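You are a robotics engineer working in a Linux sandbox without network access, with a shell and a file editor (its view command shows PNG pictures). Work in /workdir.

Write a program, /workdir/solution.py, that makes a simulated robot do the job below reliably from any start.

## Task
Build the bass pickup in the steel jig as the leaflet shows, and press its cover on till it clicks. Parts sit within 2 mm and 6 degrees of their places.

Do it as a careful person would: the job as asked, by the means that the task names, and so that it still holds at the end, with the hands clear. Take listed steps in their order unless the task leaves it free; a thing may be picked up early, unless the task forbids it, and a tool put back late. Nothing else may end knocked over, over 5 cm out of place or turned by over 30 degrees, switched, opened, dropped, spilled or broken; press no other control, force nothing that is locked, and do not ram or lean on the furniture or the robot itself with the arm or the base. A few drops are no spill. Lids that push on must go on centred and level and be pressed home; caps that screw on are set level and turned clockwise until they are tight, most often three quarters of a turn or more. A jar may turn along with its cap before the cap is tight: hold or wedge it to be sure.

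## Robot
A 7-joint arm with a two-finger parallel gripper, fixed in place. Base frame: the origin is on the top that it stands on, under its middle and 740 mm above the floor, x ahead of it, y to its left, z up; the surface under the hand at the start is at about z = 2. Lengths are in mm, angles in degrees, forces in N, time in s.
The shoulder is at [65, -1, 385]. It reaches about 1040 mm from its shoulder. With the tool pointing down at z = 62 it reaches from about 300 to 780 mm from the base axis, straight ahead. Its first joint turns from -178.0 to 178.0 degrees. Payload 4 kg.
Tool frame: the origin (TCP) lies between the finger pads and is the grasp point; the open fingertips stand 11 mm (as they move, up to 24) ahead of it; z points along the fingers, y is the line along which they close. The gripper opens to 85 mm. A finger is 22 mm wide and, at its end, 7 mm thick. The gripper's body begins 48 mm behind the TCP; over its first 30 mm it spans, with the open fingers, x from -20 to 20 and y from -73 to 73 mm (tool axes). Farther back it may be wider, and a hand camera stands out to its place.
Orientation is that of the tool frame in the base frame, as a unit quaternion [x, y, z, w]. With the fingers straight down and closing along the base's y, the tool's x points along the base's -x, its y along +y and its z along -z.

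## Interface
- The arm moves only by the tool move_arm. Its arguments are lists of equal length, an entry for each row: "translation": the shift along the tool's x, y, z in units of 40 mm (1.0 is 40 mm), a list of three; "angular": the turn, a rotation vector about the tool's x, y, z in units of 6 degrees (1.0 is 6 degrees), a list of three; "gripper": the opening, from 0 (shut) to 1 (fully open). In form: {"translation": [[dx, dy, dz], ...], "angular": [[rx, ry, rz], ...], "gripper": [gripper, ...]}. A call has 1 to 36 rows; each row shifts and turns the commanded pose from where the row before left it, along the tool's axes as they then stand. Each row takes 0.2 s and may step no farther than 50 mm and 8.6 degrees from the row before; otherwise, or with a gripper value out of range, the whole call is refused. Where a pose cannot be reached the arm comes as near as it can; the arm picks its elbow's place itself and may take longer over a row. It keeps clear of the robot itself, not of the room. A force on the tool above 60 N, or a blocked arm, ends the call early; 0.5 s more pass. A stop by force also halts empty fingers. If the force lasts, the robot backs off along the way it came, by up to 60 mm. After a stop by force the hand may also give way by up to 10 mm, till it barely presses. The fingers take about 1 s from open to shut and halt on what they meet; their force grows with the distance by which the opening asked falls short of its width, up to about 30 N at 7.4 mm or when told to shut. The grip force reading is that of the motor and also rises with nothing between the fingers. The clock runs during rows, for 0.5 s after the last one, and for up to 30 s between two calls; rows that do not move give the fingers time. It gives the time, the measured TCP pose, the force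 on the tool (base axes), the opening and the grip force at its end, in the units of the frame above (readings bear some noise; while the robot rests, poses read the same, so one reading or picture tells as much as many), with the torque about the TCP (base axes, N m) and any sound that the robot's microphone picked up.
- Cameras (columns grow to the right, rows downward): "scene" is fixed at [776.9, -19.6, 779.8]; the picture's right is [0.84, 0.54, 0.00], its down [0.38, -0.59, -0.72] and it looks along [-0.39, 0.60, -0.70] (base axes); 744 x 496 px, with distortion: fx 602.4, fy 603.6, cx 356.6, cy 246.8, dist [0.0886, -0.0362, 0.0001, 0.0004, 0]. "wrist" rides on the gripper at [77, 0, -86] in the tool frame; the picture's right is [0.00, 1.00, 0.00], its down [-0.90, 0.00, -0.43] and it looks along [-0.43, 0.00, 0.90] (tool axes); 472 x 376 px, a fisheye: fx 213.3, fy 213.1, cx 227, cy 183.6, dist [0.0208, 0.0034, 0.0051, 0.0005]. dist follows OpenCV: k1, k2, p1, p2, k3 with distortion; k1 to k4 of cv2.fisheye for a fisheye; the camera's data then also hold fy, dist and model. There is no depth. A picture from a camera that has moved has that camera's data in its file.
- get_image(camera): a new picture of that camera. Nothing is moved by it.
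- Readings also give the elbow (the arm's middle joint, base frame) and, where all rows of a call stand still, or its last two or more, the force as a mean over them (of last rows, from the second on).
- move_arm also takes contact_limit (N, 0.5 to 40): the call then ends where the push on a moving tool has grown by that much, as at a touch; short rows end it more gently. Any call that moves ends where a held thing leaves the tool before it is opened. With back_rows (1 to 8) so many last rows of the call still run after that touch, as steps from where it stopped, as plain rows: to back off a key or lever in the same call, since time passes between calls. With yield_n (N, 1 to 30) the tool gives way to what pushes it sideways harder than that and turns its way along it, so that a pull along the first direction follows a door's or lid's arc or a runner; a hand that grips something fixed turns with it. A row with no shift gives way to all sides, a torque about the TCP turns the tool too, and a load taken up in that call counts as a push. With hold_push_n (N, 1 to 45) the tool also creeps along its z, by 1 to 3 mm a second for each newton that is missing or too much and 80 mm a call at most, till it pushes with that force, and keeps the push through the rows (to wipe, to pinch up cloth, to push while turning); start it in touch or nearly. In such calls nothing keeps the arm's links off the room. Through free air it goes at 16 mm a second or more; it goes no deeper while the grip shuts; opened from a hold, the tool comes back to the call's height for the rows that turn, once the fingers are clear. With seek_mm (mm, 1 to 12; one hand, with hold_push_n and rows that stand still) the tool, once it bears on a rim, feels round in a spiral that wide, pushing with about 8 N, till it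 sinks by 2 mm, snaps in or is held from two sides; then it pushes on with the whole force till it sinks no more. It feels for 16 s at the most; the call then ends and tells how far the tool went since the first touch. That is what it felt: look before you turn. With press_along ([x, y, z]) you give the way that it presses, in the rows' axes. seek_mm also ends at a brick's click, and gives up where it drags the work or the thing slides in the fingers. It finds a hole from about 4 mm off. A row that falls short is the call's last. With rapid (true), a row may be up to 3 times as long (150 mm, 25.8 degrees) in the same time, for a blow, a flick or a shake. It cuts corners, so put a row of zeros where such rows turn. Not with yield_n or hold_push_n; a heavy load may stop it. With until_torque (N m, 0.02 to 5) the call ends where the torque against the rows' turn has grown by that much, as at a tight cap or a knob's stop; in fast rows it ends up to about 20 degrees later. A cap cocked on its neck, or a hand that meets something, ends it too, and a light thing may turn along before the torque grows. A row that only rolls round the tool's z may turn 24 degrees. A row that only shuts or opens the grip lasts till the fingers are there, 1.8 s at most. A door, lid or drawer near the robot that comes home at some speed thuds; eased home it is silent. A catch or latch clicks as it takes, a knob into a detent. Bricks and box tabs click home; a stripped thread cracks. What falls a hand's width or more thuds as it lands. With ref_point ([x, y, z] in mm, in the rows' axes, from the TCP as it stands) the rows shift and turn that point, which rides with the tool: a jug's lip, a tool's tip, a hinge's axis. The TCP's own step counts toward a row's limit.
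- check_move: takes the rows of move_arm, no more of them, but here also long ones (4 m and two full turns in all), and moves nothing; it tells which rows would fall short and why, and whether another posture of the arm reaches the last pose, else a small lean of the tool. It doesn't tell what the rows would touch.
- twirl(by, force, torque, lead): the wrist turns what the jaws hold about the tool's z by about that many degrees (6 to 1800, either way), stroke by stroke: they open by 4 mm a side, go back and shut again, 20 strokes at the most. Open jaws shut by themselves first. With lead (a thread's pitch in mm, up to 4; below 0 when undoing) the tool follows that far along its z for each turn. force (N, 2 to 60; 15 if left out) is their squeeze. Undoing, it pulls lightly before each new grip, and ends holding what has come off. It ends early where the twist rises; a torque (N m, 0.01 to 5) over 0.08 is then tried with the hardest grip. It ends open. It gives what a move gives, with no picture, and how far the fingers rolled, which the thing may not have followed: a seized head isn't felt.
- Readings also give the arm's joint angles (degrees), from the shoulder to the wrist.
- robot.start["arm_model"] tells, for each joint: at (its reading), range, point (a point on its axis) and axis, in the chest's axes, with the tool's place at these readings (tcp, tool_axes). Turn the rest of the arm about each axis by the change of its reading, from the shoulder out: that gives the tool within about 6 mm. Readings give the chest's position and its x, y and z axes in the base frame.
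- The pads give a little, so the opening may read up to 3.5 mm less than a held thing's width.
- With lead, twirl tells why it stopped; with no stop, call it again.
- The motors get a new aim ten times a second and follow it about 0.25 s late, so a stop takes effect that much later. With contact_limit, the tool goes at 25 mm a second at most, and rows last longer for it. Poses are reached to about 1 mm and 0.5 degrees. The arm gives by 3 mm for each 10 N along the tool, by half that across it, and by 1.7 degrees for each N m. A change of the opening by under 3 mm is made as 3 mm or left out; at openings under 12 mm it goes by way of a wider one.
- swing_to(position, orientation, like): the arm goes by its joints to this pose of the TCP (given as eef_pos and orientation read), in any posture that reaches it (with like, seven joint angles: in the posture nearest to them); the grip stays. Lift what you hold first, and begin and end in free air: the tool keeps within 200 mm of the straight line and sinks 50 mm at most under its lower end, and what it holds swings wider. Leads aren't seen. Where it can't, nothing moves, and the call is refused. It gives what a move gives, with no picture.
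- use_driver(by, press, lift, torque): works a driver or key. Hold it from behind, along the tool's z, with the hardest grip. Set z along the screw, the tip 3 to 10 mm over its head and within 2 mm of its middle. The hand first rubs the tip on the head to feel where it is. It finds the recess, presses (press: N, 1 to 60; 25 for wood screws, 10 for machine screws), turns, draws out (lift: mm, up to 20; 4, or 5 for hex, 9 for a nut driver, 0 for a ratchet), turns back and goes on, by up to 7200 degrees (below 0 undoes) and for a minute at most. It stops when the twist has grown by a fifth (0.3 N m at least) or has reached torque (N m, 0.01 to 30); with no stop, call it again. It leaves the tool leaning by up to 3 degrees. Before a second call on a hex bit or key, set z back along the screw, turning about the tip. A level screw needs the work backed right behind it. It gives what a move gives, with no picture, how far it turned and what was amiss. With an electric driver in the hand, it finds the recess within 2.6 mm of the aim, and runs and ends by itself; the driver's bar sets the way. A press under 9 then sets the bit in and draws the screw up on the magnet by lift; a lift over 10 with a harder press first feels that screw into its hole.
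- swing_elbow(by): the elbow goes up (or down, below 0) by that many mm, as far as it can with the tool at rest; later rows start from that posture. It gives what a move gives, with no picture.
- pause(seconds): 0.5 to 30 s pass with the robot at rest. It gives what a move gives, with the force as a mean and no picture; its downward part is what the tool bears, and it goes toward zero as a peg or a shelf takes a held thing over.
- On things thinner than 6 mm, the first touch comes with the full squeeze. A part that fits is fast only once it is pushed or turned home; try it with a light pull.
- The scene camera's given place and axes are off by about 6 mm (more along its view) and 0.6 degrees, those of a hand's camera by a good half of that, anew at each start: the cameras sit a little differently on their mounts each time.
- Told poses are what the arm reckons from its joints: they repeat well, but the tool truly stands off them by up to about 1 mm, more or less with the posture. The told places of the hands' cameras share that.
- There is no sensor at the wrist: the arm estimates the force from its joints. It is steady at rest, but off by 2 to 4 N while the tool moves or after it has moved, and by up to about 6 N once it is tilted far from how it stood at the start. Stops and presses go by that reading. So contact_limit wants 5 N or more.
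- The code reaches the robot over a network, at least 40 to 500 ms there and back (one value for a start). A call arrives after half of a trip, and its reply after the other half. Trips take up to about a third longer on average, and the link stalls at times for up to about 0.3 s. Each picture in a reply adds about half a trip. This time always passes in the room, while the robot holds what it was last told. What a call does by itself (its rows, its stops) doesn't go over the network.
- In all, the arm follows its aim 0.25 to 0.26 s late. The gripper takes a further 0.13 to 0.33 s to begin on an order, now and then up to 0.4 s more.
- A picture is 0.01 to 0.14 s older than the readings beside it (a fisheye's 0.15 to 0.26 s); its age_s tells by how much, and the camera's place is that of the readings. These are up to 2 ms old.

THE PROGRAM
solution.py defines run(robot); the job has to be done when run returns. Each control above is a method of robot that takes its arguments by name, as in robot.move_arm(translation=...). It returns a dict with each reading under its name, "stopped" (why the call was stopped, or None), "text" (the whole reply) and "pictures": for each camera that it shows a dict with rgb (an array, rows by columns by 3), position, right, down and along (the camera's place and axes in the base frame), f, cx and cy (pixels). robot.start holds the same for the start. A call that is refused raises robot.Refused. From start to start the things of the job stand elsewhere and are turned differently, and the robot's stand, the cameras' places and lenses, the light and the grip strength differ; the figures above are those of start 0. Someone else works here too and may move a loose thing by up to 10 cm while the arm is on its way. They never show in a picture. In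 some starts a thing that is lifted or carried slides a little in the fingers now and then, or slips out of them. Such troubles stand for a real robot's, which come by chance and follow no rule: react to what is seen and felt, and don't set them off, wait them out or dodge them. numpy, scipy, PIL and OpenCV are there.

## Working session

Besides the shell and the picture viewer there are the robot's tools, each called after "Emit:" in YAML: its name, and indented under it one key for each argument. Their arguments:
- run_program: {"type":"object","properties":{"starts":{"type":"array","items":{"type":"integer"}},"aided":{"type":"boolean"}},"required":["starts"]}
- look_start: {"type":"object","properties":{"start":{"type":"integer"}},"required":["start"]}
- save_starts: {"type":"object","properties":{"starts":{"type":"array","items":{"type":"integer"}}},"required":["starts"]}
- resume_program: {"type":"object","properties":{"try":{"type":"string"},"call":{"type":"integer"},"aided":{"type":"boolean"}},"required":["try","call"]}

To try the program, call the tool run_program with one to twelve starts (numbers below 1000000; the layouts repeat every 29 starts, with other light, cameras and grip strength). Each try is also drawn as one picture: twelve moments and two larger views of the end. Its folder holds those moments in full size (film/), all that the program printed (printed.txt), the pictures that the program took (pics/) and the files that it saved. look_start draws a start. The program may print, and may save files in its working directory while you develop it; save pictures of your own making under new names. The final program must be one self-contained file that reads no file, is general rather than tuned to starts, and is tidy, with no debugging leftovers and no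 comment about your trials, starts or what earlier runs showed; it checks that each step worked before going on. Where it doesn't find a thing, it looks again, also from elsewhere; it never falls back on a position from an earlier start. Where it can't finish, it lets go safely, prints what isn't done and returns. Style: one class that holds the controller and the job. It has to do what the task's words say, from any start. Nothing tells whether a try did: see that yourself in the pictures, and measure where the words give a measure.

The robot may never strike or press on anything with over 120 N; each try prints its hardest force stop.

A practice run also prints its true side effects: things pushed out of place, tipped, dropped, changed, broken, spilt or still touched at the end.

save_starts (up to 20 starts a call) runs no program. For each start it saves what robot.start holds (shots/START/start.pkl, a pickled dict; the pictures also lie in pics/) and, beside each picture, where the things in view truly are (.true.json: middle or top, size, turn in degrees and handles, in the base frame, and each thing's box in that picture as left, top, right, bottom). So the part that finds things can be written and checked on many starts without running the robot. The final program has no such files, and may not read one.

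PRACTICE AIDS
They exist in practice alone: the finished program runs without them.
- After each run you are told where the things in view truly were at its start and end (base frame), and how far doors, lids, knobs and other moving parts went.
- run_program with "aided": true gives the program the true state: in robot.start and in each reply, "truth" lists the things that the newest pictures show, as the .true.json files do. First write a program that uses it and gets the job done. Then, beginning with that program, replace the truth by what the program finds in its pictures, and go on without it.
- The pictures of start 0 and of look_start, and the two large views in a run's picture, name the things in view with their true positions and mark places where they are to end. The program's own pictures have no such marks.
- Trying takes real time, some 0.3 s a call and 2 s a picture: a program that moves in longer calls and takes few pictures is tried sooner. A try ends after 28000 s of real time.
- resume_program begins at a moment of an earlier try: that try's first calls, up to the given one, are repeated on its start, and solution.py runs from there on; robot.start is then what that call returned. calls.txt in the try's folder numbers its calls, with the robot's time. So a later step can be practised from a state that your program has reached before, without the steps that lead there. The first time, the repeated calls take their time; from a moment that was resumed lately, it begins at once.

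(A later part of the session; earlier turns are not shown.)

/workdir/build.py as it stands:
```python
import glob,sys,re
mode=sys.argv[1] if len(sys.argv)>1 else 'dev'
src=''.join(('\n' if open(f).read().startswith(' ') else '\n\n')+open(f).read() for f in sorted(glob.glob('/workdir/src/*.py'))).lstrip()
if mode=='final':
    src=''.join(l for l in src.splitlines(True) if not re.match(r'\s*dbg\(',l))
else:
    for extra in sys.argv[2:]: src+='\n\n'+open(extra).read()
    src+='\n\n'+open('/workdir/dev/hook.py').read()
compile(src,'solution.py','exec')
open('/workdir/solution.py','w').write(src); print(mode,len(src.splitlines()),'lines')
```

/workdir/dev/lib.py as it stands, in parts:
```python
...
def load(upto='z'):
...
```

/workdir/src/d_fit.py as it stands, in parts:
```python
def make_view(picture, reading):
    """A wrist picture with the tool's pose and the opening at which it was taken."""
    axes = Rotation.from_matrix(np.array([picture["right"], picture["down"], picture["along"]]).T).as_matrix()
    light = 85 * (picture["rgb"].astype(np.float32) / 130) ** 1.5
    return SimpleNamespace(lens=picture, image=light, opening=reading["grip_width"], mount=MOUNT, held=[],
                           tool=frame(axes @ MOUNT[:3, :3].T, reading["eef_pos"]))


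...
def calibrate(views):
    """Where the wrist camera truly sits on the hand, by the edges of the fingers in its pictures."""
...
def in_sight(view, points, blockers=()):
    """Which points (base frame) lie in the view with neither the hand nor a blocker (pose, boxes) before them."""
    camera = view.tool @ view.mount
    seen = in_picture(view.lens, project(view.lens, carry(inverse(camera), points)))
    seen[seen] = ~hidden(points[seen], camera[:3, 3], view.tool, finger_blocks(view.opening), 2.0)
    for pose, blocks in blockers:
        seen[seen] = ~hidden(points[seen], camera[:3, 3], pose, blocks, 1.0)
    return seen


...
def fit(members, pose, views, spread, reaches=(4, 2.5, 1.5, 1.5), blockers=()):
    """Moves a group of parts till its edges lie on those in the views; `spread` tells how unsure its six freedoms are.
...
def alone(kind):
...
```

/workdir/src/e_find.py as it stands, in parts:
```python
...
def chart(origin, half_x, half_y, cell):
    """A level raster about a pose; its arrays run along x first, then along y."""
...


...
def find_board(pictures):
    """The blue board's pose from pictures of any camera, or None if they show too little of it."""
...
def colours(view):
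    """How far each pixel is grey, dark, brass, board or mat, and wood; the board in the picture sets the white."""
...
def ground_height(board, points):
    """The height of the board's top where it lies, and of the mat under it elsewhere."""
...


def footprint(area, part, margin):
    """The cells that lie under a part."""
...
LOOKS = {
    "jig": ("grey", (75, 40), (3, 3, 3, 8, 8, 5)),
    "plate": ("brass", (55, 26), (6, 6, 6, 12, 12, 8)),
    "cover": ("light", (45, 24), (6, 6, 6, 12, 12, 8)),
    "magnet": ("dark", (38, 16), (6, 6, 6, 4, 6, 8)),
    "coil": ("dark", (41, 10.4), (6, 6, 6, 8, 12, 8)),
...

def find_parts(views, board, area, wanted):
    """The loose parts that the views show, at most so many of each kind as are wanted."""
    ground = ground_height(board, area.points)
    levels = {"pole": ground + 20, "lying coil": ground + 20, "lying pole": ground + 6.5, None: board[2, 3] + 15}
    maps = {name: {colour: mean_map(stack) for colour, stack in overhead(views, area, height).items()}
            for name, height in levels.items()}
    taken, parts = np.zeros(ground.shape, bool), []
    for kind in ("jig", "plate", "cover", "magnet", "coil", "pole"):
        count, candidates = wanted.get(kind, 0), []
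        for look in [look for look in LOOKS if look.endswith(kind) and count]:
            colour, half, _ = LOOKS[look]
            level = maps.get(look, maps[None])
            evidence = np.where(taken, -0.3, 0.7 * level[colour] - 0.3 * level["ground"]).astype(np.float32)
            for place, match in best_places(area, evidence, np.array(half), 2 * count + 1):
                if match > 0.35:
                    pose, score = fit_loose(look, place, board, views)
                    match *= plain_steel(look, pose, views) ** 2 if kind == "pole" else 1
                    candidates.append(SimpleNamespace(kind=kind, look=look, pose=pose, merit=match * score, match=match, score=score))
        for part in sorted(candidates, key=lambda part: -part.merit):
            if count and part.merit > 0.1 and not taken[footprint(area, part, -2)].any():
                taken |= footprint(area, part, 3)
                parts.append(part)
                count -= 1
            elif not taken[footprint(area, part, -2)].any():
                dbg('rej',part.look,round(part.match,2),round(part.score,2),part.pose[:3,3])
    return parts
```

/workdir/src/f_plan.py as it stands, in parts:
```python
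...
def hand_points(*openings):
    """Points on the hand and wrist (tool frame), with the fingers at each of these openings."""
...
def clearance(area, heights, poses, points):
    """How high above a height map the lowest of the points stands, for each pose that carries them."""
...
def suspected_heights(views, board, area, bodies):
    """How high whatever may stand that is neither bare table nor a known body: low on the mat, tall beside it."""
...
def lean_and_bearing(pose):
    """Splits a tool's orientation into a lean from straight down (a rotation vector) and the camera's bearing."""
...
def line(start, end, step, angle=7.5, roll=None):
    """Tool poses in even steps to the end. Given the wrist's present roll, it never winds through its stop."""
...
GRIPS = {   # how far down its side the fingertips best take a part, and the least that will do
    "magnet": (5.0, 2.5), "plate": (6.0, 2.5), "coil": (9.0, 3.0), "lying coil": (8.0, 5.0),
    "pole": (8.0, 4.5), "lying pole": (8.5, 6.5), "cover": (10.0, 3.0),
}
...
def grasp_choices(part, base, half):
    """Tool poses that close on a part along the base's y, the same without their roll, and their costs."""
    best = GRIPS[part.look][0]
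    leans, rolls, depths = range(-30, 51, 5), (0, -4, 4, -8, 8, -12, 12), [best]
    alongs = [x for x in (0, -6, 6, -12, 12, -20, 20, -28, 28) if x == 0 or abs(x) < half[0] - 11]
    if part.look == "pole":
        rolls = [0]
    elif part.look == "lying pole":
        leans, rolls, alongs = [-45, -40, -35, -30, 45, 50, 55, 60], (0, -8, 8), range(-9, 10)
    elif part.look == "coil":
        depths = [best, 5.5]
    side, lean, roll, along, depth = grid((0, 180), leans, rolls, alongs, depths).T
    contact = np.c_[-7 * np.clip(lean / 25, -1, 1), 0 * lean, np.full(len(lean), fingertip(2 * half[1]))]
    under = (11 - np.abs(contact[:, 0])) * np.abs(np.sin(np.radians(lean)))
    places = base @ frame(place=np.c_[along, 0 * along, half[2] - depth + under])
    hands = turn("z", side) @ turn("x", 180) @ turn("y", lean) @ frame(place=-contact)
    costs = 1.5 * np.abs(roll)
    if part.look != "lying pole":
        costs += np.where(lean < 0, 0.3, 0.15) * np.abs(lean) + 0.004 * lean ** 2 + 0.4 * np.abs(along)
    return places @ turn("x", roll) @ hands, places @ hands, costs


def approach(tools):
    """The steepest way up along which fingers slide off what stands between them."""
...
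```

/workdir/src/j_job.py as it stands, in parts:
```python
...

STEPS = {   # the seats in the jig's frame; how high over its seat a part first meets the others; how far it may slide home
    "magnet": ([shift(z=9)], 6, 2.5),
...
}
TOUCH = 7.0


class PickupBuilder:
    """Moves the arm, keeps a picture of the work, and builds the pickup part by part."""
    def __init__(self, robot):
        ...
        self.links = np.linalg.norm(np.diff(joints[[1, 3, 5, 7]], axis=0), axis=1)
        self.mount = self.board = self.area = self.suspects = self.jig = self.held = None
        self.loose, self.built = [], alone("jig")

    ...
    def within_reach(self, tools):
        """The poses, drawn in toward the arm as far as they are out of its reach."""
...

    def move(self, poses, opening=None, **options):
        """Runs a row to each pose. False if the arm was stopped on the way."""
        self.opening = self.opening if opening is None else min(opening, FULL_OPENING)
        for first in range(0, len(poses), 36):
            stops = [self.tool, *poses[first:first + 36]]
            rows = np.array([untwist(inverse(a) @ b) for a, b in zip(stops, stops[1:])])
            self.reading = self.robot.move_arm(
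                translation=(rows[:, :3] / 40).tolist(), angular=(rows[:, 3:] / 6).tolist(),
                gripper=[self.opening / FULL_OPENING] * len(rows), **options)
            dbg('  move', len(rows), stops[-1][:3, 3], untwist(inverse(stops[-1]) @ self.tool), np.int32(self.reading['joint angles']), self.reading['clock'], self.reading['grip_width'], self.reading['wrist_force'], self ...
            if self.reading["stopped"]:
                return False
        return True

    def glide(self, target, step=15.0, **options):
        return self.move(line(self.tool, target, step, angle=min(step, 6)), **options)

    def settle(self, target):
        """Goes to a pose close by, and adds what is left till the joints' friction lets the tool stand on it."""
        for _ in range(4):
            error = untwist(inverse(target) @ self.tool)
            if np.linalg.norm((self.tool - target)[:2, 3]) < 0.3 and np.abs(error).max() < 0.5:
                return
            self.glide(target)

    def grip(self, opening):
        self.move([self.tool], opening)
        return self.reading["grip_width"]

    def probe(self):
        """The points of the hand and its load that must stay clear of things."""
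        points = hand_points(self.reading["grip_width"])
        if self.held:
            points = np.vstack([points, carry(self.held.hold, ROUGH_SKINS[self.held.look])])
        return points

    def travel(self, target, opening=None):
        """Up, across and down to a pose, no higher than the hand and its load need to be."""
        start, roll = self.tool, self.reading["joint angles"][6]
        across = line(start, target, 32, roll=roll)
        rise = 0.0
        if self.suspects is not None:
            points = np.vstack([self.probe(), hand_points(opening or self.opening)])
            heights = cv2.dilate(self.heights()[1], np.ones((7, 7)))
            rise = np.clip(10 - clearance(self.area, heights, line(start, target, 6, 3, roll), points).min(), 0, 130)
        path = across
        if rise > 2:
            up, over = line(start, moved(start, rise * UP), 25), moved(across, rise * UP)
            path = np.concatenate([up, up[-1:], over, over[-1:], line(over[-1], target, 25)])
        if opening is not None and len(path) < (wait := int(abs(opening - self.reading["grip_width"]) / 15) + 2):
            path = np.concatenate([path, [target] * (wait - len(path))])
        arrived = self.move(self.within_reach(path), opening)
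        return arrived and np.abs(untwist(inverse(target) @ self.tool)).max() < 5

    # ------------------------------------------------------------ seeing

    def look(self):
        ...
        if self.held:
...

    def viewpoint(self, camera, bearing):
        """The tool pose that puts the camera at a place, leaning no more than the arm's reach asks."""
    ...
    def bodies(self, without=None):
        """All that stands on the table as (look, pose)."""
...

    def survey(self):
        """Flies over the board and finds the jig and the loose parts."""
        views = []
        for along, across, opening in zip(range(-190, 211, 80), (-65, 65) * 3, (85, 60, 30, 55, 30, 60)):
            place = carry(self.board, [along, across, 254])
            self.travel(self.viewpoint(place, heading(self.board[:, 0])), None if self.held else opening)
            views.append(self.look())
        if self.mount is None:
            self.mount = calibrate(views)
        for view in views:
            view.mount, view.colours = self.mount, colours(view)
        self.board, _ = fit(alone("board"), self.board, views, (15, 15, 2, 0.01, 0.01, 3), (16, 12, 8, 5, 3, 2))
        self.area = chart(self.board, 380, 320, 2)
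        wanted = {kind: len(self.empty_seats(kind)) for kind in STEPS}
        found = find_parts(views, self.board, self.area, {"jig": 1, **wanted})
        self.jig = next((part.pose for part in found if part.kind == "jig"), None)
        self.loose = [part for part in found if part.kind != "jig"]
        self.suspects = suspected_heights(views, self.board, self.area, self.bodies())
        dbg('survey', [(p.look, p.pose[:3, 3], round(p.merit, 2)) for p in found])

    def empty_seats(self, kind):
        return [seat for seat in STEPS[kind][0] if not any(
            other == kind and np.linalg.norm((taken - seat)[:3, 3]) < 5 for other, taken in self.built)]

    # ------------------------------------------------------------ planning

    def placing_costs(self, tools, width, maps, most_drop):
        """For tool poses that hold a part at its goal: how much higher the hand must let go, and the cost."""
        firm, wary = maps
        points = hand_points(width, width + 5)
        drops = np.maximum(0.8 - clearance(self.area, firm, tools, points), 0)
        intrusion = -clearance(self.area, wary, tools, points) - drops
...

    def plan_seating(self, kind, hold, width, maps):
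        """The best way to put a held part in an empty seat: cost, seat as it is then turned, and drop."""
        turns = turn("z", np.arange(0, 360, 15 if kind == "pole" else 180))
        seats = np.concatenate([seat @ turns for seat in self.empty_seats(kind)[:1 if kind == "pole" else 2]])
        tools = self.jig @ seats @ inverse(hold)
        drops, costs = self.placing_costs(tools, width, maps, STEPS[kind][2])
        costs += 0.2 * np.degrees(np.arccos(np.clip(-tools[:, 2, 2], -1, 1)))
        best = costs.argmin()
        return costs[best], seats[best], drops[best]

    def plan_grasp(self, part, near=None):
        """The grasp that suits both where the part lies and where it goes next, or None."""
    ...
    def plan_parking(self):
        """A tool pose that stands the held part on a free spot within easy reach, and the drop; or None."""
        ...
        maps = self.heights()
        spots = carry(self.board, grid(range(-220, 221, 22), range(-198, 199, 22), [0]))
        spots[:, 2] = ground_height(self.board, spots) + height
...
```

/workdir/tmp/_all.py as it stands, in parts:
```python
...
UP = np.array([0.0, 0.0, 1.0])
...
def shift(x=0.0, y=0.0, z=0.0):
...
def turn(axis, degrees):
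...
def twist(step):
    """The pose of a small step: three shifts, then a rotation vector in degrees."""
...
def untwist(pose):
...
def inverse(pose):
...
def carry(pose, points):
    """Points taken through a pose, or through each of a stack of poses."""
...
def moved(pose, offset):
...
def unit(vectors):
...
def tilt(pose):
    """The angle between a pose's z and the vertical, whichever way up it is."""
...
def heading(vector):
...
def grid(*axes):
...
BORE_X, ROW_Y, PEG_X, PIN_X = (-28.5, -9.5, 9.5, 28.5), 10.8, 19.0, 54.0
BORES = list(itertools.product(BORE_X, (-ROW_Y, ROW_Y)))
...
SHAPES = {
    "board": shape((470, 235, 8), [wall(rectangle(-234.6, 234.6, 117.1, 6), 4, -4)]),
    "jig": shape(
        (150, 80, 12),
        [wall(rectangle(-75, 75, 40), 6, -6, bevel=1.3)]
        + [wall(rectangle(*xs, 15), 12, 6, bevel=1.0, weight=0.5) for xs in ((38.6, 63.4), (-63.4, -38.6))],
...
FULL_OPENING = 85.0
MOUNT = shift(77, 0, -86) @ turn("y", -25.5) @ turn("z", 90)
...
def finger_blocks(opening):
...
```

```bash
cd /workdir
python - <<'E'
import re
p='src/j_job.py'; s=open(p).read()
s=s.replace(s[s.index('STEPS = {'):s.index('TOUCH = 7.0')],'''def step(seats, base, entry, slide):
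    """A leaflet step: the seats in the jig's frame, the part they lie on, how high over its seat
    a part first meets the others, and how far it may slide home by itself."""
    return SimpleNamespace(seats=np.array(seats), base=base, entry=entry, slide=slide)


STEPS = {
    "magnet": step([shift(z=9)], "jig", 6, 2.5),
    "plate": step([shift(z=13.5)], "jig", 8, 1.5),
    "coil": step([shift(0, y, 21.5) for y in (-ROW_Y, ROW_Y)], "plate", 13, 7),
    "pole": step([shift(x, y, 22) for x, y in BORES], "coil", 16, 11),
    "cover": step([shift(z=23)], "plate", 17, 1.5),
}
''')
s=s.replace('''        self.mount = self.board''','''        self.aim = self.tool
        self.mount = self.board''')
a=s.index('    def move(self'); b=s.index('    def probe(')
s=s[:a]+'''    def move(self, poses, opening=None, **options):
        """Runs a row to each pose. False if a touch ended it; any other stop is a setback.

        The arm lands a little off the pose it was told, each time otherwise, so the rows start from
        that commanded pose, which the readings correct only by a share.
        """
        self.opening = self.opening if opening is None else min(opening, FULL_OPENING)
        for first in range(0, len(poses), 36):
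            stops = np.array([self.aim, *poses[first:first + 36]])
            rows = np.array([untwist(inverse(a) @ b) for a, b in zip(stops, stops[1:])])
            self.reading = self.robot.move_arm(
                translation=(rows[:, :3] / 40).tolist(), angular=(rows[:, 3:] / 6).tolist(),
                gripper=[self.opening / FULL_OPENING] * len(rows), **options)
            self.sounds += self.reading.get("heard", "")
            miss, stopped = untwist(inverse(stops[-1]) @ self.tool), self.reading["stopped"]
            dbg('  move', len(rows), stops[-1][:3, 3], miss, np.int32(self.reading['joint angles']), self.reading['clock'], self.reading['grip_width'], self.reading['wrist_force'], self.reading.get('heard',''), stopped or '', [l for l in self.reading['text'].split('\\n') if l.split(':')[0] not in self.reading and not l.startswith('joints allow')] or '')
            if "out of reach" in self.reading["text"]:
                self.aim = self.tool
                raise InterruptedError("a pose was out of reach")
            if stopped and "as was asked" not in stopped:
                self.aim = self.tool
                raise InterruptedError(stopped)
            if stopped:
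                way = unit(stops[-1, :3, 3] - stops[0, :3, 3])
                self.aim = moved(stops[-1], way * (way @ (self.tool - stops[-1])[:3, 3]))
                return False
            free = np.linalg.norm(self.reading["wrist_force"]) < 7
            self.aim = stops[-1] @ twist(0.3 * free * miss)
        return True

    def glide(self, target, step=15.0, **options):
        return self.move(line(self.aim, target, step, angle=min(2 * step, 6)), **options)

    def grip(self, opening):
        self.move([self.aim], opening)
        return self.reading["grip_width"]

    def lift_elbow(self):
        """Turning the hand makes the elbow sink sideways; this raises it again."""
        if abs(self.reading["joint angles"][2]) > 35:
            self.reading = self.robot.swing_elbow(by=250)
            self.aim = self.tool
            dbg('  elbow', np.int32(self.reading['joint angles']), self.reading['clock'], self.reading['stopped'])

'''+s[b:]
s=s.replace('''self.loose, self.built = [], alone("jig")''','''self.loose, self.built, self.sounds = [], alone("jig"), ""''')
a=s.index('    def travel(self'); b=s.index('    # ------------------------------------------------------------ seeing')
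s=s[:a]+'''    def travel(self, target, opening=None):
        """Up, across and down to a pose, no higher than the hand and its load need to be."""
        start, roll = self.aim, self.reading["joint angles"][6]
        across = line(start, target, 32, roll=roll)
        rise = 0.0
        if self.suspects is not None:
            points = np.vstack([self.probe(), hand_points(opening or self.opening)])
            heights = np.maximum(cv2.dilate(self.heights()[1], np.ones((7, 7))), self.board[2, 3] + LOOSE_HEIGHT)
            rise = np.clip(10 - clearance(self.area, heights, line(start, target, 6, 3, roll), points).min(), 0, 130)
        path = across
        if rise > 2:
            up, over = line(start, moved(start, rise * UP), 25), moved(across, rise * UP)
            path = np.concatenate([up, up[-1:], over, over[-1:], line(over[-1], target, 25)])
        if opening is not None and len(path) < (wait := int(abs(opening - self.reading["grip_width"]) / 15) + 2):
            path = np.concatenate([path, [target] * (wait - len(path))])
        self.move(self.within_reach(path), opening)
        self.lift_elbow()

'''+s[b:]
s=s.replace('TOUCH = 7.0\n','TOUCH = 7.0\nLOOSE_HEIGHT = 22.0\n')
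a=s.index('    def survey(self'); b=s.index('    # ------------------------------------------------------------ planning')
s=s[:a]+'''    def survey(self):
        """Flies over the board, each time on the other zigzag, and finds the jig and the loose parts."""
        views, self.zigzag = [], -self.zigzag
        for along, across, opening in zip(range(-190, 211, 80), (-65, 65) * 3, (85, 60, 30, 55, 30, 60)):
            place = carry(self.board, [along, self.zigzag * across, 254])
            self.travel(self.viewpoint(place, heading(self.board[:, 0])), None if self.held else opening)
            views.append(self.look())
        if self.mount is None:
            self.mount = calibrate(views)
        for view in views:
            view.mount, view.colours = self.mount, colours(view)
        self.board, _ = fit(alone("board"), self.board, views, (15, 15, 2, 0.01, 0.01, 3), (16, 12, 8, 5, 3, 2))
        self.area = chart(self.board, 380, 320, 2)
        wanted = {kind: len(self.empty_seats(kind)) - bool(self.held and self.held.kind == kind) for kind in STEPS}
        found = find_parts(views, self.board, self.area, {"jig": self.jig is None, **wanted}, self.jig)
        self.jig = next((part.pose for part in found if part.kind == "jig"), self.jig)
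        self.loose = [part for part in found if part.kind != "jig"]
        self.suspects = suspected_heights(views, self.board, self.area, self.bodies())
        dbg('survey', ' '.join('%s %d,%d,%d t%d %.2f;' % (p.look, *p.pose[:3, 3], tilt(p.pose), p.merit) for p in found))

    def empty_seats(self, kind):
        """The seats of a kind that are still free, in the jig's frame, each as the part under it truly lies."""
        plan, filled = STEPS[kind], [pose[:3, 3] for other, pose in self.built if other == kind]
        seats = [seat for seat in plan.seats if all(np.linalg.norm(seat[:3, 3] - place) > 5 for place in filled)]
        bases = [pose for other, pose in self.built if other == plan.base != "jig"]
        for index, seat in enumerate(seats if bases else []):
            under = [min(poses, key=lambda pose: abs(pose[1, 3] - seat[1, 3])) for poses in (bases, STEPS[plan.base].seats)]
            seats[index] = under[0] @ inverse(under[1]) @ seat
        return seats

'''+s[b:]
s=s.replace('''self.loose, self.built, self.sounds = [], alone("jig"), ""''','''self.loose, self.built, self.sounds, self.zigzag = [], alone("jig"), "", -1''')
a=s.index('    def plan_seating('); b=s.index('    def plan_grasp(')
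s=s[:a]+'''    def plan_seating(self, kind, hold, width, maps):
        """The best way to put a held part in an empty seat: the cost, the seat, and the part's turn in it."""
        turns = turn("z", np.arange(0, 360, 15 if kind == "pole" else 180))
        seats = np.array(self.empty_seats(kind)[:1 if kind == "pole" else 2])
        tools = (self.jig @ seats[:, None] @ turns @ inverse(hold)).reshape(-1, 4, 4)
        costs = self.placing_costs(tools, width, maps, STEPS[kind].slide)[1]
        costs += 0.2 * np.degrees(np.arccos(np.clip(-tools[:, 2, 2], -1, 1)))
        seat, way = divmod(costs.argmin(), len(turns))
        return costs.min(), seats[seat], turns[way]

'''+s[b:]
s=s.replace('''        spots = carry(self.board, grid(range(-220, 221, 22), range(-198, 199, 22), [0]))''','''        spots = carry(self.board, grid(range(-210, 211, 15), range(-90, 91, 15), [0]))''')
open(p,'w').write(s)

p='src/e_find.py'; s=open(p).read()
s=s.replace('''def find_parts(views, board, area, wanted):
    """The loose parts that the views show, at most so many of each kind as are wanted."""''','''def find_parts(views, board, area, wanted, jig=None):
    """The loose parts that the views show, at most so many of each kind as are wanted, and none on a known jig."""''')
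s=s.replace('''    for kind in ("jig", "plate", "cover", "magnet", "coil", "pole"):''','''    if jig is not None:
        taken = footprint(area, SimpleNamespace(look="jig", pose=jig), 3)
    for kind in ("jig", "plate", "cover", "magnet", "coil", "pole"):''')
s=s.replace(', match=match, score=score','')
s=s[:s.index('            elif not taken[footprint')]+'    return parts\n'
open(p,'w').write(s)

p='src/f_plan.py'; s=open(p).read()
s=s.replace('"coil": (9.0, 3.0)','"coil": (5.5, 3.0)')
s=s.replace('''    elif part.look == "coil":
        depths = [best, 5.5]
''','')
s=s.replace('''    best = GRIPS[part.look][0]
    leans, rolls, depths = range(-30, 51, 5), (0, -4, 4, -8, 8, -12, 12), [best]''','''    depth, leans, rolls = GRIPS[part.look][0], range(-30, 51, 5), (0, -4, 4, -8, 8, -12, 12)''')
s=s.replace('side, lean, roll, along, depth = grid((0, 180), leans, rolls, alongs, depths).T','side, lean, roll, along = grid((0, 180), leans, rolls, alongs).T')
open(p,'w').write(s)

p='src/d_fit.py'; s=open(p).read()
s=s.replace('finger_blocks(view.opening), 2.0)','finger_blocks(view.opening), view.margin)')
s=s.replace('mount=MOUNT, held=[],','mount=MOUNT, held=[], margin=2.0,')
open(p,'w').write(s)
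E
cat > src/k_job.py <<'E'
    # ------------------------------------------------------------ handling

    def sighted(self, part, view):
        """Measures a loose part anew in a close view; it is a setback if it is no longer there."""
        others = [(pose, SHAPES[look].blocks) for look, pose in self.bodies(part)]
        spread = np.minimum(LOOKS[part.look][2], (2, 2, 1, 3, 3, 3))
        pose, score = fit(alone(part.look), part.pose, [view], spread, (5, 3, 2, 1.5, 1.5), others)
        dbg(' sighted', part.look, round(score, 2), untwist(inverse(part.pose) @ pose))
        if score < 0.35:
            raise InterruptedError(f"the {part.kind} is not where it was")
        part.pose = pose

    def pick(self, part):
        """Takes a loose part and lifts it."""
        grasp = self.plan_grasp(part)
        for _ in range(3):
            if grasp is None:
                raise InterruptedError(f"there is no room to grasp the {part.kind}")
            self.travel(moved(grasp.tool, 45 * approach(grasp.tool)), grasp.opening)
            self.sighted(part, self.look())
            planned, grasp = grasp.tool, self.plan_grasp(part, grasp.tool)
            if grasp and np.abs(untwist(inverse(planned) @ grasp.tool)).max() < 16:
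                break
        else:
            raise InterruptedError(f"the {part.kind} could not be made out")
        dbg(' grasp', untwist(inverse(part.pose @ turn('x', 180)) @ grasp.tool), grasp.opening, round(grasp.cost))
        up = approach(grasp.tool)
        self.glide(moved(grasp.tool, (GRIPS[part.look][0] + 8) * up), 10, opening=grasp.opening)
        self.glide(grasp.tool, 2.5, contact_limit=TOUCH)
        if (self.tool - grasp.tool)[:3, 3] @ up > 2 or not -4.5 < self.grip(0) - grasp.width < 2.5:
            self.release(grasp.opening)
            raise InterruptedError(f"the fingers missed the {part.kind}")
        off = untwist(inverse(grasp.tool) @ self.tool)
        self.loose = [other for other in self.loose if other is not part]
        self.held = SimpleNamespace(kind=part.kind, look=part.look, hold=shift(-off[0], 0, -off[2]) @ grasp.hold, width=grasp.width)
        self.glide(self.within_reach(moved(self.aim, 25 * UP)), 6)

    def release(self, opening):
        self.grip(opening)
        self.held = None
        self.glide(self.within_reach(moved(self.aim, 40 * approach(self.aim))), 10)

    def holding(self):
        return self.reading["grip_width"] > self.held.width - 5

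    def measure_hold(self, view):
        """Measures how the held part sits in the fingers."""
        held = self.held
        spread = (0.5, 0.5, 0.5, 1, 1, 0.01) if held.kind == "pole" else (2, 0.5, 1.5, 1.5, 3, 1.5)
        view.margin = 0.3 if held.kind == "pole" else view.margin
        pose, score = fit(alone(held.look), view.tool @ held.hold, [view], spread, (5, 3, 2, 1.5, 1.5))
        view.margin = 2.0
        dbg(' hold', round(score, 2), untwist(inverse(view.tool @ held.hold) @ pose))
        if score > 0.3 and held.kind != "pole":
            held.hold = inverse(view.tool) @ pose
            view.held = [(pose, SHAPES[held.look].blocks)]

    def measure_jig(self, views, spread=(1, 1, 0.3, 0.1, 0.1, 1)):
        pose, score = fit(self.built, self.jig, views, spread, (3, 2, 1.5, 1.5), views[0].held)
        dbg(' jig', round(score, 2), untwist(inverse(self.jig) @ pose))
        if score > 0.35:
            self.jig = pose
        return score > 0.35

    def park(self):
        """Sets the held part down where and how it can be taken better."""
        plan = self.plan_parking()
        if plan is None:
            raise InterruptedError(f"there is no room to set the {self.held.kind} down")
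        tool, drop = plan
        dbg(' park', tool[:3, 3], lean_and_bearing(tool), drop)
        self.travel(moved(tool, (drop + 20) * UP))
        self.glide(moved(tool, (drop or -1) * UP), 1.5, contact_limit=TOUCH)
        held, pose = self.held, self.tool @ self.held.hold
        self.release(held.width + 6)
        pose = turn("z", heading(pose[:, 0]))
        pose[:3, 3] = (tool @ held.hold)[:3, 3]
        pose[2, 3] = ground_height(self.board, pose[:3, 3]) + SHAPES[held.kind].half[2]
        self.loose.append(SimpleNamespace(kind=held.kind, look=held.kind, pose=pose))

    def seat(self, seat, way):
        """Lowers the held part into a seat, trying around it where it catches, and lets go."""
        held, plan = self.held, STEPS[self.held.kind]

        def goal(height, aside=(0, 0)):
            return self.jig @ seat @ shift(*aside, height) @ way @ inverse(held.hold)

        def measure():
            view = self.look()
            self.measure_hold(view)
            self.measure_jig([view])

        self.travel(goal(plan.entry + 14))
        measure()
        for aside in ((0, 0), (0, 0), (1, 0), (-1, 0), (0, 1), (0, -1), (1.6, 0), (-1.6, 0)):
            self.glide(goal(plan.entry + 3), 5)
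            measure()
            drop = self.placing_costs(goal(0)[None], held.width, self.heights(), np.inf)[0][0]
            self.glide(goal(plan.entry + 1.5, aside))
            self.glide(goal(drop or -1.5, aside), 1.2, contact_limit=TOUCH)
            self.measure_hold(self.look())
            lying = inverse(self.jig @ seat) @ self.tool @ held.hold
            gap = carry(lying, grid((-1, 1), [0], [0]) * SHAPES[held.kind].half)[:, 2].max()
            dbg(' seat', held.kind, 'drop', round(drop, 1), 'gap', round(gap, 1), untwist(lying @ inverse(way)))
            if gap < max(drop, 2) + 2:
                break
        else:
            raise InterruptedError(f"the {held.kind} does not go in")
        self.release(held.width + 5.5)
        view = self.look()
        self.measure_jig([view])
        pose, score = fit(alone(held.kind), self.jig @ seat, [view], (1, 1, 0.2, 0.2, 0.2, 1), (3, 2, 1.5, 1.5))
        dbg(' seated', round(score, 2), untwist(inverse(self.jig @ seat) @ pose))
        self.built.append((held.kind, seat if held.kind == "pole" else inverse(self.jig) @ pose))

    def inspect_jig(self):
        """Measures the jig closely from two sides."""
        views, outward = [], heading(self.jig[:, 3])
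        for side in (-50, 50):
            bearing = turn("z", outward + side)
            self.travel(self.viewpoint(self.jig[:3, 3] + carry(bearing, [45, 0, 150]), outward + side), 85)
            views.append(self.look())
        self.measure_jig(views, (2, 2, 2, 3, 3, 2))

    def add_part(self, kind):
        """Brings one part of a kind a stage nearer to its seat."""
        if not self.held:
            parts = [part for part in self.loose if part.kind == kind]
            if not parts:
                raise InterruptedError(f"no {kind} was found")
            self.pick(min(parts, key=lambda part: part.look != kind))
        held = self.held
        if held.look == kind:
            cost, seat, way = self.plan_seating(kind, held.hold, held.width, self.heights())
            if np.isfinite(cost):
                return self.seat(seat, way)
        self.park()

    def recover(self):
        self.glide(self.within_reach(moved(self.aim, 30 * UP)), 10)
        if self.held and not self.holding():
            self.held = None
        self.survey()

    def assemble(self):
        setbacks = 0
        for kind in STEPS:
            while self.empty_seats(kind):
                dbg('STEP', kind, len(self.empty_seats(kind)), self.reading['clock'], self)
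                try:
                    self.add_part(kind)
                except InterruptedError as trouble:
                    print(f"Setback: {trouble}.")
                    dbg('SETBACK', trouble)
                    setbacks += 1
                    if setbacks > 3:
                        return
                    self.recover()

    def build(self):
        self.board = find_board(self.robot.start["pictures"].values())
        self.survey()
        self.inspect_jig()
        self.assemble()


def run(robot):
    PickupBuilder(robot).build()
E
cat > dev/hook.py <<'E'
import pickle as _pickle, traceback as _tb, time as _time, glob as _glob
_calls=[0]
class _Tap:
    def __init__(s,robot):
        s._r=robot; s.Refused=robot.Refused; s.start=robot.start; s._f=open('tap.pkl','wb'); s._put('start',{},robot.start)
    def _put(s,name,kw,reply):
        if isinstance(reply,dict):
            reply=dict(reply)
            if reply.get('pictures'): reply['pictures']={k:{**p,'rgb':cv2.imencode('.png',p['rgb'])[1]} for k,p in reply['pictures'].items()}
        _pickle.dump((name,kw,reply),s._f); s._f.flush()
    def __getattr__(s,name):
        def call(**kw):
            _calls[0]+=1
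            try: reply=getattr(s._r,name)(**kw)
            except s.Refused as e: s._put(name,kw,'REFUSED '+str(e)); raise
            s._put(name,kw,reply); return reply
        return call
_run=run
_log=None
def dbg(*a):
    if isinstance(a[-1],PickupBuilder):
        st={k:v for k,v in a[-1].__dict__.items() if k not in('robot','area')}
        st['reading']={k:v for k,v in st['reading'].items() if k!='pictures'}; st['suspects']=st['suspects'].astype(np.float16)
        _pickle.dump(st,open('state_%d.pkl'%_calls[0],'wb')); a=a[:-1]
    print('%d'%_calls[0],*a,file=_log,flush=True)
def restored(robot,name,call):
    job=PickupBuilder(robot); job.__dict__.update(_pickle.load(open(_glob.glob(f'/workdir/runs/{name}*/state_{call}.pkl')[0],'rb')))
    job.area=chart(job.board,380,320,2); job.suspects=job.suspects.astype(np.float32); _calls[0]=call
    return job
def run(robot):
    global _log
    _log=open('dbg.txt','w'); np.set_printoptions(precision=2,suppress=True,linewidth=200)
    try: _run(_Tap(robot))
    except Exception: _tb.print_exc(limit=-3)
E
python build.py dev
```

```text
dev 1184 lines
```

Emit:
run_program:
  starts: [44,30]
  aided: true

```text
start 44: the program ran to its end; ended at 367 s after 295 calls; force stops 0; side effects: bp pole is still touched; picture: runs/013_start44/film.png
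truly, at the start (base frame, mm): pickup jig middle [395.0, 530.0, 23.0], turned 90.0 degrees; bar magnet middle [295.0, 365.0, 21.0], turned 90.0 degrees; base plate middle [283.0, 530.0, 24.0], turned 90.0 degrees; wound coil middle [497.0, 631.0, 12.0], turned -89.0 degrees; wound coil middle [369.0, 653.0, 17.0], turned -12.0 degrees; pole piece middle [474.0, 513.0, 20.0], turned -164.0 degrees; pole piece middle [336.0, 516.0, 20.0], turned -26.0 degrees; pole piece middle [419.0, 415.0, 20.0], turned -39.0 degrees; pole piece middle [503.0, 411.0, 12.0], turned 55.0 degrees; pole piece middle [226.0, 447.0, 12.0], turned -37.0 degrees; pole piece middle [354.0, 272.0, 12.0], turned -107.0 degrees; pole piece middle [316.0, 452.0, 20.0], turned 9.0 degrees; pole piece middle [307.0, 424.0, 20.0], turned -104.0 degrees; bass pickup cover middle [262.0, 690.0, 18.0], turned 159.0 degrees; pick tin middle [422.0, 155.0, 30.0], turned 90.0 degrees; wax jar middle [499.0, 155.0, 25.0], turned 90.0 degrees
truly, at the end (base frame, mm): pickup jig middle [395.0, 530.0, 23.0], turned 90.0 degrees; bar magnet middle [396.0, 530.0, 25.0], turned 90.0 degrees; base plate middle [395.0, 531.0, 34.0], turned 90.0 degrees; wound coil middle [406.0, 531.0, 37.0], turned -89.0 degrees; wound coil middle [385.0, 538.0, 37.0], turned 91.0 degrees; pole piece middle [474.0, 513.0, 20.0], turned -164.0 degrees; pole piece middle [385.0, 502.0, 53.0], turned 63.0 degrees; pole piece middle [419.0, 415.0, 20.0], turned -39.0 degrees; pole piece middle [503.0, 411.0, 12.0], turned 55.0 degrees; pole piece middle [226.0, 447.0, 12.0], turned -37.0 degrees; pole piece middle [354.0, 272.0, 12.0], turned -107.0 degrees; pole piece middle [316.0, 452.0, 20.0], turned 9.0 degrees; pole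 piece middle [407.0, 502.0, 38.0], turned -110.0 degrees; bass pickup cover middle [262.0, 690.0, 18.0], turned 159.0 degrees; blue job board middle [365.0, 530.0, 10.0], turned 90.0 degrees; polish bottle middle [430.0, 230.0, 52.0], turned 90.0 degrees
Setback: the coil is not where it was.
Setback: the pole does not go in.
Setback: the pole does not go in.
Setback: the pole does not go in.

start 30: the program ran to its end; ended at 6334 s after 3540 calls; force stops 0; side effects: none; picture: runs/013_start30/film.png
truly, at the start (base frame, mm): pickup jig middle [345.0, 480.0, 23.0], turned 90.0 degrees; bar magnet middle [245.0, 315.0, 21.0], turned 90.0 degrees; base plate middle [233.0, 480.0, 24.0], turned 90.0 degrees; wound coil middle [438.0, 659.0, 16.0], turned 46.0 degrees; wound coil middle [444.0, 438.0, 14.0], turned 68.0 degrees; pole piece middle [254.0, 385.0, 20.0], turned -66.0 degrees; pole piece middle [455.0, 281.0, 12.0], turned 13.0 degrees; pole piece middle [445.0, 317.0, 7.0], turned 90.0 degrees; pole piece middle [292.0, 330.0, 20.0], turned -1.0 degrees; pole piece middle [314.0, 599.0, 20.0], turned -79.0 degrees; pole piece middle [300.0, 626.0, 20.0], turned -150.0 degrees; pole piece middle [392.0, 284.0, 20.0], turned -9.0 degrees; pole piece middle [355.0, 224.0, 12.0], turned 62.0 degrees; bass pickup cover middle [193.0, 614.0, 17.0], turned 139.0 degrees; blue job board middle [315.0, 480.0, 10.0], turned 90.0 degrees; polish bottle middle [380.0, 180.0, 52.0], turned 90.0 degrees
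truly, at the end (base frame, mm): pickup jig middle [346.0, 481.0, 23.0], turned 90.0 degrees; base plate middle [346.0, 481.0, 34.0], turned 90.0 degrees; wound coil middle [356.0, 482.0, 37.0], turned 91.0 degrees; wound coil middle [335.0, 482.0, 37.0], turned 90.0 degrees; pole piece middle [335.0, 453.0, 38.0], turned -38.0 degrees; pole piece middle [335.0, 492.0, 38.0], turned 25.0 degrees; pole piece middle [335.0, 510.0, 38.0], turned 71.0 degrees; pole piece middle [356.0, 492.0, 38.0], turned 14.0 degrees; pole piece middle [356.0, 510.0, 38.0], turned -63.0 degrees; pole piece middle [356.0, 453.0, 38.0], turned -156.0 degrees; pole piece middle [335.0, 472.0, 38.0], turned 83.0 degrees; pole piece middle [356.0, 472.0, 38.0], turned 45.0 degrees; bass pickup cover middle [240.0, 616.0, 18.0], turned 90.0 degrees; blue job board middle [316.0, 481.0, 10.0], turned 90.0 degrees; maple caddy middle [315.0, 858.0, 13.0], turned 90.0 degrees; leaflet middle [-113.0, 578.0, 133.0], turned 85.0 degrees
Setback: stopped in row 1: the held thing left the tool; the commanded pose is now the measured one.
Setback: stopped in row 5: the held thing left the tool; the commanded pose is now the measured one.
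Setback: stopped in row 1: the held thing left the tool; the commanded pose is now the measured one.
Setback: stopped in row 5: the held thing left the tool; the commanded pose is now the measured one.
```

```bash
cd /workdir; ls runs | tail -2; for d in runs/013*; do echo $d; grep -v '^[0-9]*   move' $d/dbg.txt | grep -v ' jig \| sighted pole\| hold .* -*0. *\]' | cut -c1-150 | head -90; done
```

```text
013_start30
013_start44
runs/013_start30
14   elbow [ 67  54   9  87 -12  39 -48] 30.2 None
17 STEP magnet 1 34.1
19  sighted magnet 0.9 [-0.24  0.    0.71  0.63 -0.63  0.14]
19  grasp [  1.93  -0.   -23.21  -0.   -15.    -0.  ] 45.0 10
25  hold 0.78 [-0.77  0.03 -1.08  0.24 -0.09  0.07]
27  hold 0.71 [ 0.1   0.05  0.03  0.05 -0.2  -0.3 ]
30  hold 0.61 [ 0.17  0.13 -1.82  0.11  1.02  0.29]
30  seat magnet drop 0.0 gap -1.2 [-0.02  0.14 -1.92  0.04  1.08  0.48]
33  seated 0.77 [-1.11 -0.21  0.03  0.01  0.14  0.31]
33 STEP plate 1 56.1
35  sighted plate 0.85 [-0.28 -0.05  0.49 -0.7  -0.17  0.08]
35  grasp [ -0.38   1.43 -16.72   4.     5.     0.17] 65.0 19
41  hold 0.74 [-0.08 -0.27  0.07 -2.24  0.88  0.06]
43  hold 0.79 [ 0.08  0.07 -0.11 -1.27 -0.68 -0.08]
46  hold 0.77 [ 0.    0.02 -0.4  -0.36 -0.06  0.05]
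46  seat plate drop 0.1 gap -0.3 [-0.41 -0.18 -0.26 -0.56  0.    0.13]
49  seated 0.79 [-0.02  0.13 -0.09 -0.02  0.    0.12]
49 STEP coil 2 76.5
51  sighted coil 0.79 [-0.13  0.22 -0.24 -0.94 -2.23  0.14]
51  grasp [   2.91   -0.    -27.22   31.26    0.   -177.27] 33.8 24
57  hold 0.77 [ 0.22  0.02  0.09  0.1  -0.11 -0.21]
59  hold 0.75 [ 0.01  0.17  0.27 -0.01  0.15  0.23]
62  hold 0.76 [ 0.29 -0.   -0.97  0.18 -2.04  0.36]
62  seat coil drop 0.0 gap 1.2 [ 0.6   0.13 -0.36 -0.05  2.15  0.48]
65  seated 0.86 [ 0.14  0.29 -0.02 -0.    0.01  0.61]
65 STEP coil 1 100.3
67  sighted coil 0.92 [ 0.16 -0.45  1.06 -0.28 -0.15 -0.2 ]
67  grasp [   0.      0.    -24.89    0.      0.   -180.  ] 33.8 11
73  hold 0.71 [ 0.36  0.09 -0.31 -0.13 -0.3   0.8 ]
75  hold 0.68 [-0.04  0.01  0.31  0.01 -1.21 -0.1 ]
78  hold 0.68 [ 0.16 -0.16  0.09  0.05 -0.55 -0.25]
78  seat coil drop 6.6 gap 6.9 [-0.48  0.24  6.42  0.03  0.6  -0.33]
81  seated 0.79 [ 0.12  0.14 -0.1   0.   -0.06 -0.39]
81 STEP pole 8 120.5
83  grasp [ -0.    0.  -26.1   0.   -0.   75. ] 22.5 8
94  seat pole drop 4.4 gap 3.7 [-0.2  -0.35  3.69 -0.05  0.1   0.04]
97  seated 0.41 [ 0.26  0.19 -0.01 -0.    0.    0.  ]
97 STEP pole 7 142.2
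99  grasp [  0.5    0.5  -26.96   1.96  -4.74  44.97] 22.5 11
110  seat pole drop 8.6 gap 8.0 [-0.33 -0.14  7.99  0.03  0.31 -0.1 ]
113  seated 0.46 [ 0.08 -0.11 -0.01  0.    0.   -0.  ]
113 STEP pole 6 162.7
115  grasp [  2.11   0.56 -28.12   1.96 -14.91  14.91] 22.5 17
126  seat pole drop 4.6 gap 5.1 [-0.4   0.2   5.08 -0.27  0.24 -0.2 ]
129  seated 0.49 [ 0.15  0.15 -0.   -0.   -0.    0.  ]
129 STEP pole 5 187.4
131  grasp [ -0.35   0.61 -26.96   5.24  -3.02 119.91] 22.5 16
142  seat pole drop 7.6 gap 7.2 [-0.14  0.25  7.21  0.25  0.37  0.21]
145  seated 0.45 [ 0.13 -0.04 -0.    0.   -0.   -0.  ]
145 STEP pole 4 210.5
147  grasp [  0.35   0.61 -26.96   2.62  -4.53  59.96] 22.5 14
158  seat pole drop 6.7 gap 6.9 [-0.61 -0.32  6.86 -0.03  0.2  -0.03]
161  seated 0.51 [ 0.08 -0.27 -0.01  0.    0.   -0.  ]
161 STEP pole 3 233.8
163  grasp [  0.    0.  -26.1   0.   -0.  105. ] 22.5 15
174  seat pole drop 9.5 gap 10.0 [ 0.08  0.98 10.03  0.01 -0.07  0.08]
177  seated 0.46 [ 0.34  0.37 -0.   -0.   -0.    0.  ]
177 STEP pole 2 255.9
179  grasp [ -0.61  -0.35 -26.96  -1.31   4.89  29.98] 22.5 11
190  seat pole drop 5.2 gap 4.7 [ 0.11  0.05  4.75 -0.08 -0.02  0.2 ]
193  seated 0.5 [ 0.27 -0.16 -0.01 -0.    0.    0.  ]
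193 STEP pole 1 277.1
195  sighted lying pole 0.75 [ 3.61 -1.03  0.51  0.   -0.14  2.08]
195  grasp [ -12.09   -0.    -22.3   -54.13    0.   -171.67] 22.5 6
199  park [367.49 600.27  31.7 ] (array([ -0.04, -55.  ,   0.  ]), np.float64(-0.04565766132107324)) 1.1083019985638949
201   elbow [  92   77   15   65   54   51 -129] 295.1 None
204 STEP pole 1 301.5
206  grasp [ -0.   -0.  -26.1   0.    0.  -60. ] 22.5 14
217  seat pole drop 8.8 gap 8.9 [ 0.   -0.05  8.92  0.05  0.19 -0.17]
220  seated 0.45 [ 0.27  0.04 -0.01 -0.   -0.    0.  ]
220 STEP cover 1 323.1
222   elbow [80 62 -4 66 17 51 45] 328.9 None
223  sighted cover 0.89 [ 0.03  0.08  0.37 -0.47  0.29 -0.12]
223  grasp [ -0.  -0. -19.   0.  -0.  -0.] 61.6 62
227  park [239.91 614.95  36.8 ] (array([ 0., -0.,  0.]), np.float64(89.95434233867896)) 0.0
231 STEP cover 1 347.1
233  sighted cover 0.88 [-0.04 -0.41  0.8  -0.2  -0.03 -0.27]
233  grasp [  0.  -0. -19.  -0.   0.   0.] 61.6 61
237  park [239.91 616.05  36.2 ] (array([-0., -0.,  0.]), np.float64(89.95434233867896)) 0.0
241 STEP cover 1 365.3
243  sighted cover 0.9 [ 0.81 -0.11  1.01 -0.59  0.32  0.16]
243  grasp [  0.   0. -19.   0.   0.  -0.] 61.6 61
247  park [239.91 615.49  36.79] (array([-0., -0.,  0.]), np.float64(89.95434233867896)) 0.0
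251 STEP cover 1 383.6
253  sighted cover 0.89 [ 1.15 -0.15  0.79 -0.38  0.36 -0.01]
253  grasp [  0.  -0. -19.   0.   0.  -0.] 61.6 61
257  park [239.91 614.83  35.7 ] (array([-0., -0.,  0.]), np.float64(89.95434233867896)) 0.0
261 STEP cover 1 402.8
263  sighted cover 0.88 [ 0.05  0.27  0.81 -0.66  0.13  0.02]
263  grasp [  0.   0. -19.   0.  -0.   0.] 61.6 61
runs/013_start44
16 STEP magnet 1 31.1
18  sighted magnet 0.92 [ 0.15 -0.2   0.58  1.14 -0.07  0.26]
18  grasp [  0.62  -0.   -22.02   0.    -5.    -0.  ] 45.0 7
24  hold 0.62 [-0.51  0.07 -0.91  0.01 -0.99 -0.04]
26  hold 0.66 [-0.32 -0.2  -0.8  -0.22  1.9  -0.34]
29  hold 0.62 [ 0.43  0.03 -0.12 -0.22 -0.91  0.07]
29  seat magnet drop 0.0 gap 2.7 [ 0.46 -0.37  2.06 -0.37 -0.9   0.3 ]
32  seated 0.8 [ 1.4  -0.41 -0.09  0.01  0.01 -0.12]
32 STEP plate 1 51.6
34  sighted plate 0.87 [ 0.06 -1.29  1.09 -1.63 -0.33 -0.2 ]
34  grasp [-19.22  -0.   -18.35   0.   -10.    -0.  ] 65.0 19
40  hold 0.82 [-0.36  0.16 -0.46  1.06 -0.01  0.34]
42  hold 0.83 [ 0.06  0.02  0.1  -0.06  0.28 -0.07]
45  hold 0.83 [ 0.08 -0.02 -0.02  0.23  0.21 -0.04]
45  seat plate drop 0.0 gap -0.8 [ 0.38 -0.16 -1.11  0.01  0.26  0.05]
48  seated 0.76 [ 0.87  0.11 -0.28 -0.03  0.01 -0.12]
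48 STEP coil 2 72.2
50  sighted coil 0.76 [-0.87  0.24  0.29  0.73 -1.37 -0.01]
50  grasp [  -0.     -1.67  -24.84   -0.     -6.28 -179.89] 33.8 13
56  hold 0.68 [ 0.94 -0.09 -0.55 -0.11 -1.12  0.26]
58  hold 0.66 [-0.11 -0.14  0.32  0.14 -0.58 -0.54]
61  hold 0.64 [-0.04 -0.15 -0.02  0.2   0.16 -0.32]
61  seat coil drop 0.0 gap 9.1 [ 0.3  -0.27  8.96 -0.46  0.2  -0.35]
63  hold 0.64 [ 0.32  0.01  0.08 -0.11 -1.24  0.01]
66  hold 0.6 [ 0.06 -0.09  0.05  0.28 -0.48 -0.31]
66  seat coil drop 0.0 gap 10.6 [ 0.22  0.1  10.3  -0.19  0.46 -0.31]
68  hold 0.64 [ 0.21  0.07 -0.07  0.06 -0.63  0.16]
71  hold 0.61 [-0.32  0.12  0.22  0.14  0.71  0.3 ]
71  seat coil drop 0.0 gap 3.7 [ 3.35  0.08  2.98  0.05 -0.93  0.42]
74  seated 0.48 [ 0.45 -0.31 -0.05  0.    0.    0.54]
74 STEP coil 1 107.8
76   elbow [ 48  74   0  37 -19  55  51] 112.4 None
77  sighted lying coil 0.72 [-0.34 -0.02  0.03 -0.01  0.05 -0.24]
77  grasp [ -2.98 -28.8    0.   -89.    15.69 -15.69] 26.0 6
81  park [349.75 383.32  42.85] (array([38.99, 23.86, -0.  ]), np.float64(52.26256492991655)) 0.0
85 STEP coil 1 129.0
87  sighted coil 0.17 [ 0.27  0.49  0.11 -0.32 -0.04 -2.51]
87 SETBACK the coil is not where it was
100 survey cover 260,689,17 t0 0.74; coil 342,388,15 t1 0.64; pole 306,423,18 t1 0.59; pole 335,516,18 t1 0.58; pole 315,451,18 t2 0.56; pole 353,270,
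100 STEP coil 1 145.8
102  sighted coil 0.79 [ 0.44  0.44  0.74  0.01 -0.66  0.25]
102  grasp [   0.02   -0.    -26.5     0.      0.   -180.  ] 33.8 13
108  hold 0.65 [ 0.49 -0.21  0.3   0.24 -1.01 -0.44]
110  hold 0.67 [ 0.03 -0.21  0.34  0.22 -0.72 -0.37]
113  hold 0.66 [-0.04  0.1   0.49  0.06 -0.14  0.2 ]
113  seat coil drop 5.0 gap 6.0 [0.29 0.28 5.95 0.2  0.02 0.4 ]
116  seated 0.71 [ 0.27  0.   -0.07 -0.   -0.03  0.68]
116 STEP pole 8 172.6
118  grasp [  0.    0.  -26.1   0.   -0.   90. ] 22.5 8
129  seat pole drop 5.6 gap 12.8 [ 0.4  -0.12 12.79  0.15  0.17 -0.07]
134  seat pole drop 5.6 gap 5.5 [-0.3   0.18  5.51  0.14  0.14 -0.07]
137  seated 0.45 [-0.12 -0.2  -0.    0.01 -0.    0.  ]
137 STEP pole 7 197.1
139  grasp [ -0.    0.  -26.1   0.   -0.  135. ] 22.5 11
150  seat pole drop 5.4 gap 14.1 [ 0.55  0.48 14.07 -0.02 -0.05 -0.22]
155  seat pole drop 5.4 gap 14.2 [ 0.43 -0.27 14.17  0.06 -0.15  0.22]
160  seat pole drop 5.4 gap 14.3 [ 1.42 -0.06 14.3  -0.07 -0.02 -0.11]
165  seat pole drop 5.4 gap 14.4 [-0.95 -0.46 14.36 -0.09 -0.02 -0.01]
170  seat pole drop 5.4 gap 14.2 [-0.4   0.55 14.17  0.01 -0.02 -0.06]
175  seat pole drop 5.4 gap 14.1 [-0.42 -1.54 14.06 -0.11  0.   -0.1 ]
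180  seat pole drop 5.4 gap 14.0 [ 1.56 -0.3  13.98 -0.11 -0.02 -0.04]
185  seat pole drop 5.4 gap 14.0 [-1.52 -0.57 14.03 -0.   -0.02 -0.14]
185 SETBACK the pole does not go in
198 survey cover 261,689,17 t0 0.75; pole 502,411,11 t1 0.58; pole 418,414,19 t1 0.52; pole 473,513,19 t1 0.50; pole 315,451,19 t1 0.48; pole 353,271,
198 STEP pole 7 261.2
205  seat pole drop 5.4 gap 14.0 [ 0.42 -0.2  13.97  0.25  0.21  0.21]
210  seat pole drop 5.4 gap 14.0 [ 0.16 -0.08 14.01  0.19  0.22 -0.28]
215  seat pole drop 5.4 gap 14.1 [ 1.31 -0.43 14.12 -0.41 -0.08  0.15]
220  seat pole drop 5.4 gap 14.0 [-0.99 -0.22 13.95  0.25 -0.25  0.17]
225  seat pole drop 5.4 gap 14.1 [ 0.39  1.17 14.06 -0.06 -0.02  0.24]
230  seat pole drop 5.4 gap 13.9 [ 0.14 -0.71 13.91 -0.1  -0.02  0.14]
235  seat pole drop 5.4 gap 13.9 [ 1.95 -0.05 13.91 -0.16 -0.03 -0.34]
240  seat pole drop 5.4 gap 13.9 [-0.63  0.38 13.91  0.01  0.12  0.02]
240 SETBACK the pole does not go in
253 survey cover 261,689,17 t0 0.74; pole 473,513,19 t2 0.55; pole 315,451,19 t2 0.52; pole 418,414,18 t2 0.52; pole 502,411,10 t1 0.47; pole 353,271,
253 STEP pole 7 321.6
260  seat pole drop 9.3 gap 13.5 [ 1.15 -0.16 13.45 -0.15 -0.02  0.1 ]
265  seat pole drop 9.3 gap 13.5 [ 0.21 -0.7  13.52 -0.08 -0.07  0.1 ]
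270  seat pole drop 9.3 gap 13.7 [ 1.34 -0.41 13.7  -0.02 -0.1   0.12]
275  seat pole drop 9.3 gap 13.9 [ 0.02 -0.01 13.86 -0.05 -0.05 -0.37]
280  seat pole drop 9.3 gap 14.0 [ 0.14  0.89 14.02 -0.16  0.26  0.15]
285  seat pole drop 9.3 gap 13.9 [ 0.21 -1.21 13.85  0.05 -0.1  -0.19]
290  seat pole drop 9.3 gap 13.9 [ 2.27 -0.31 13.93  0.06 -0.1  -0.21]
295  seat pole drop 9.3 gap 13.6 [-1.27  0.06 13.56  0.08 -0.1   0.27]
295 SETBACK the pole does not go in
```

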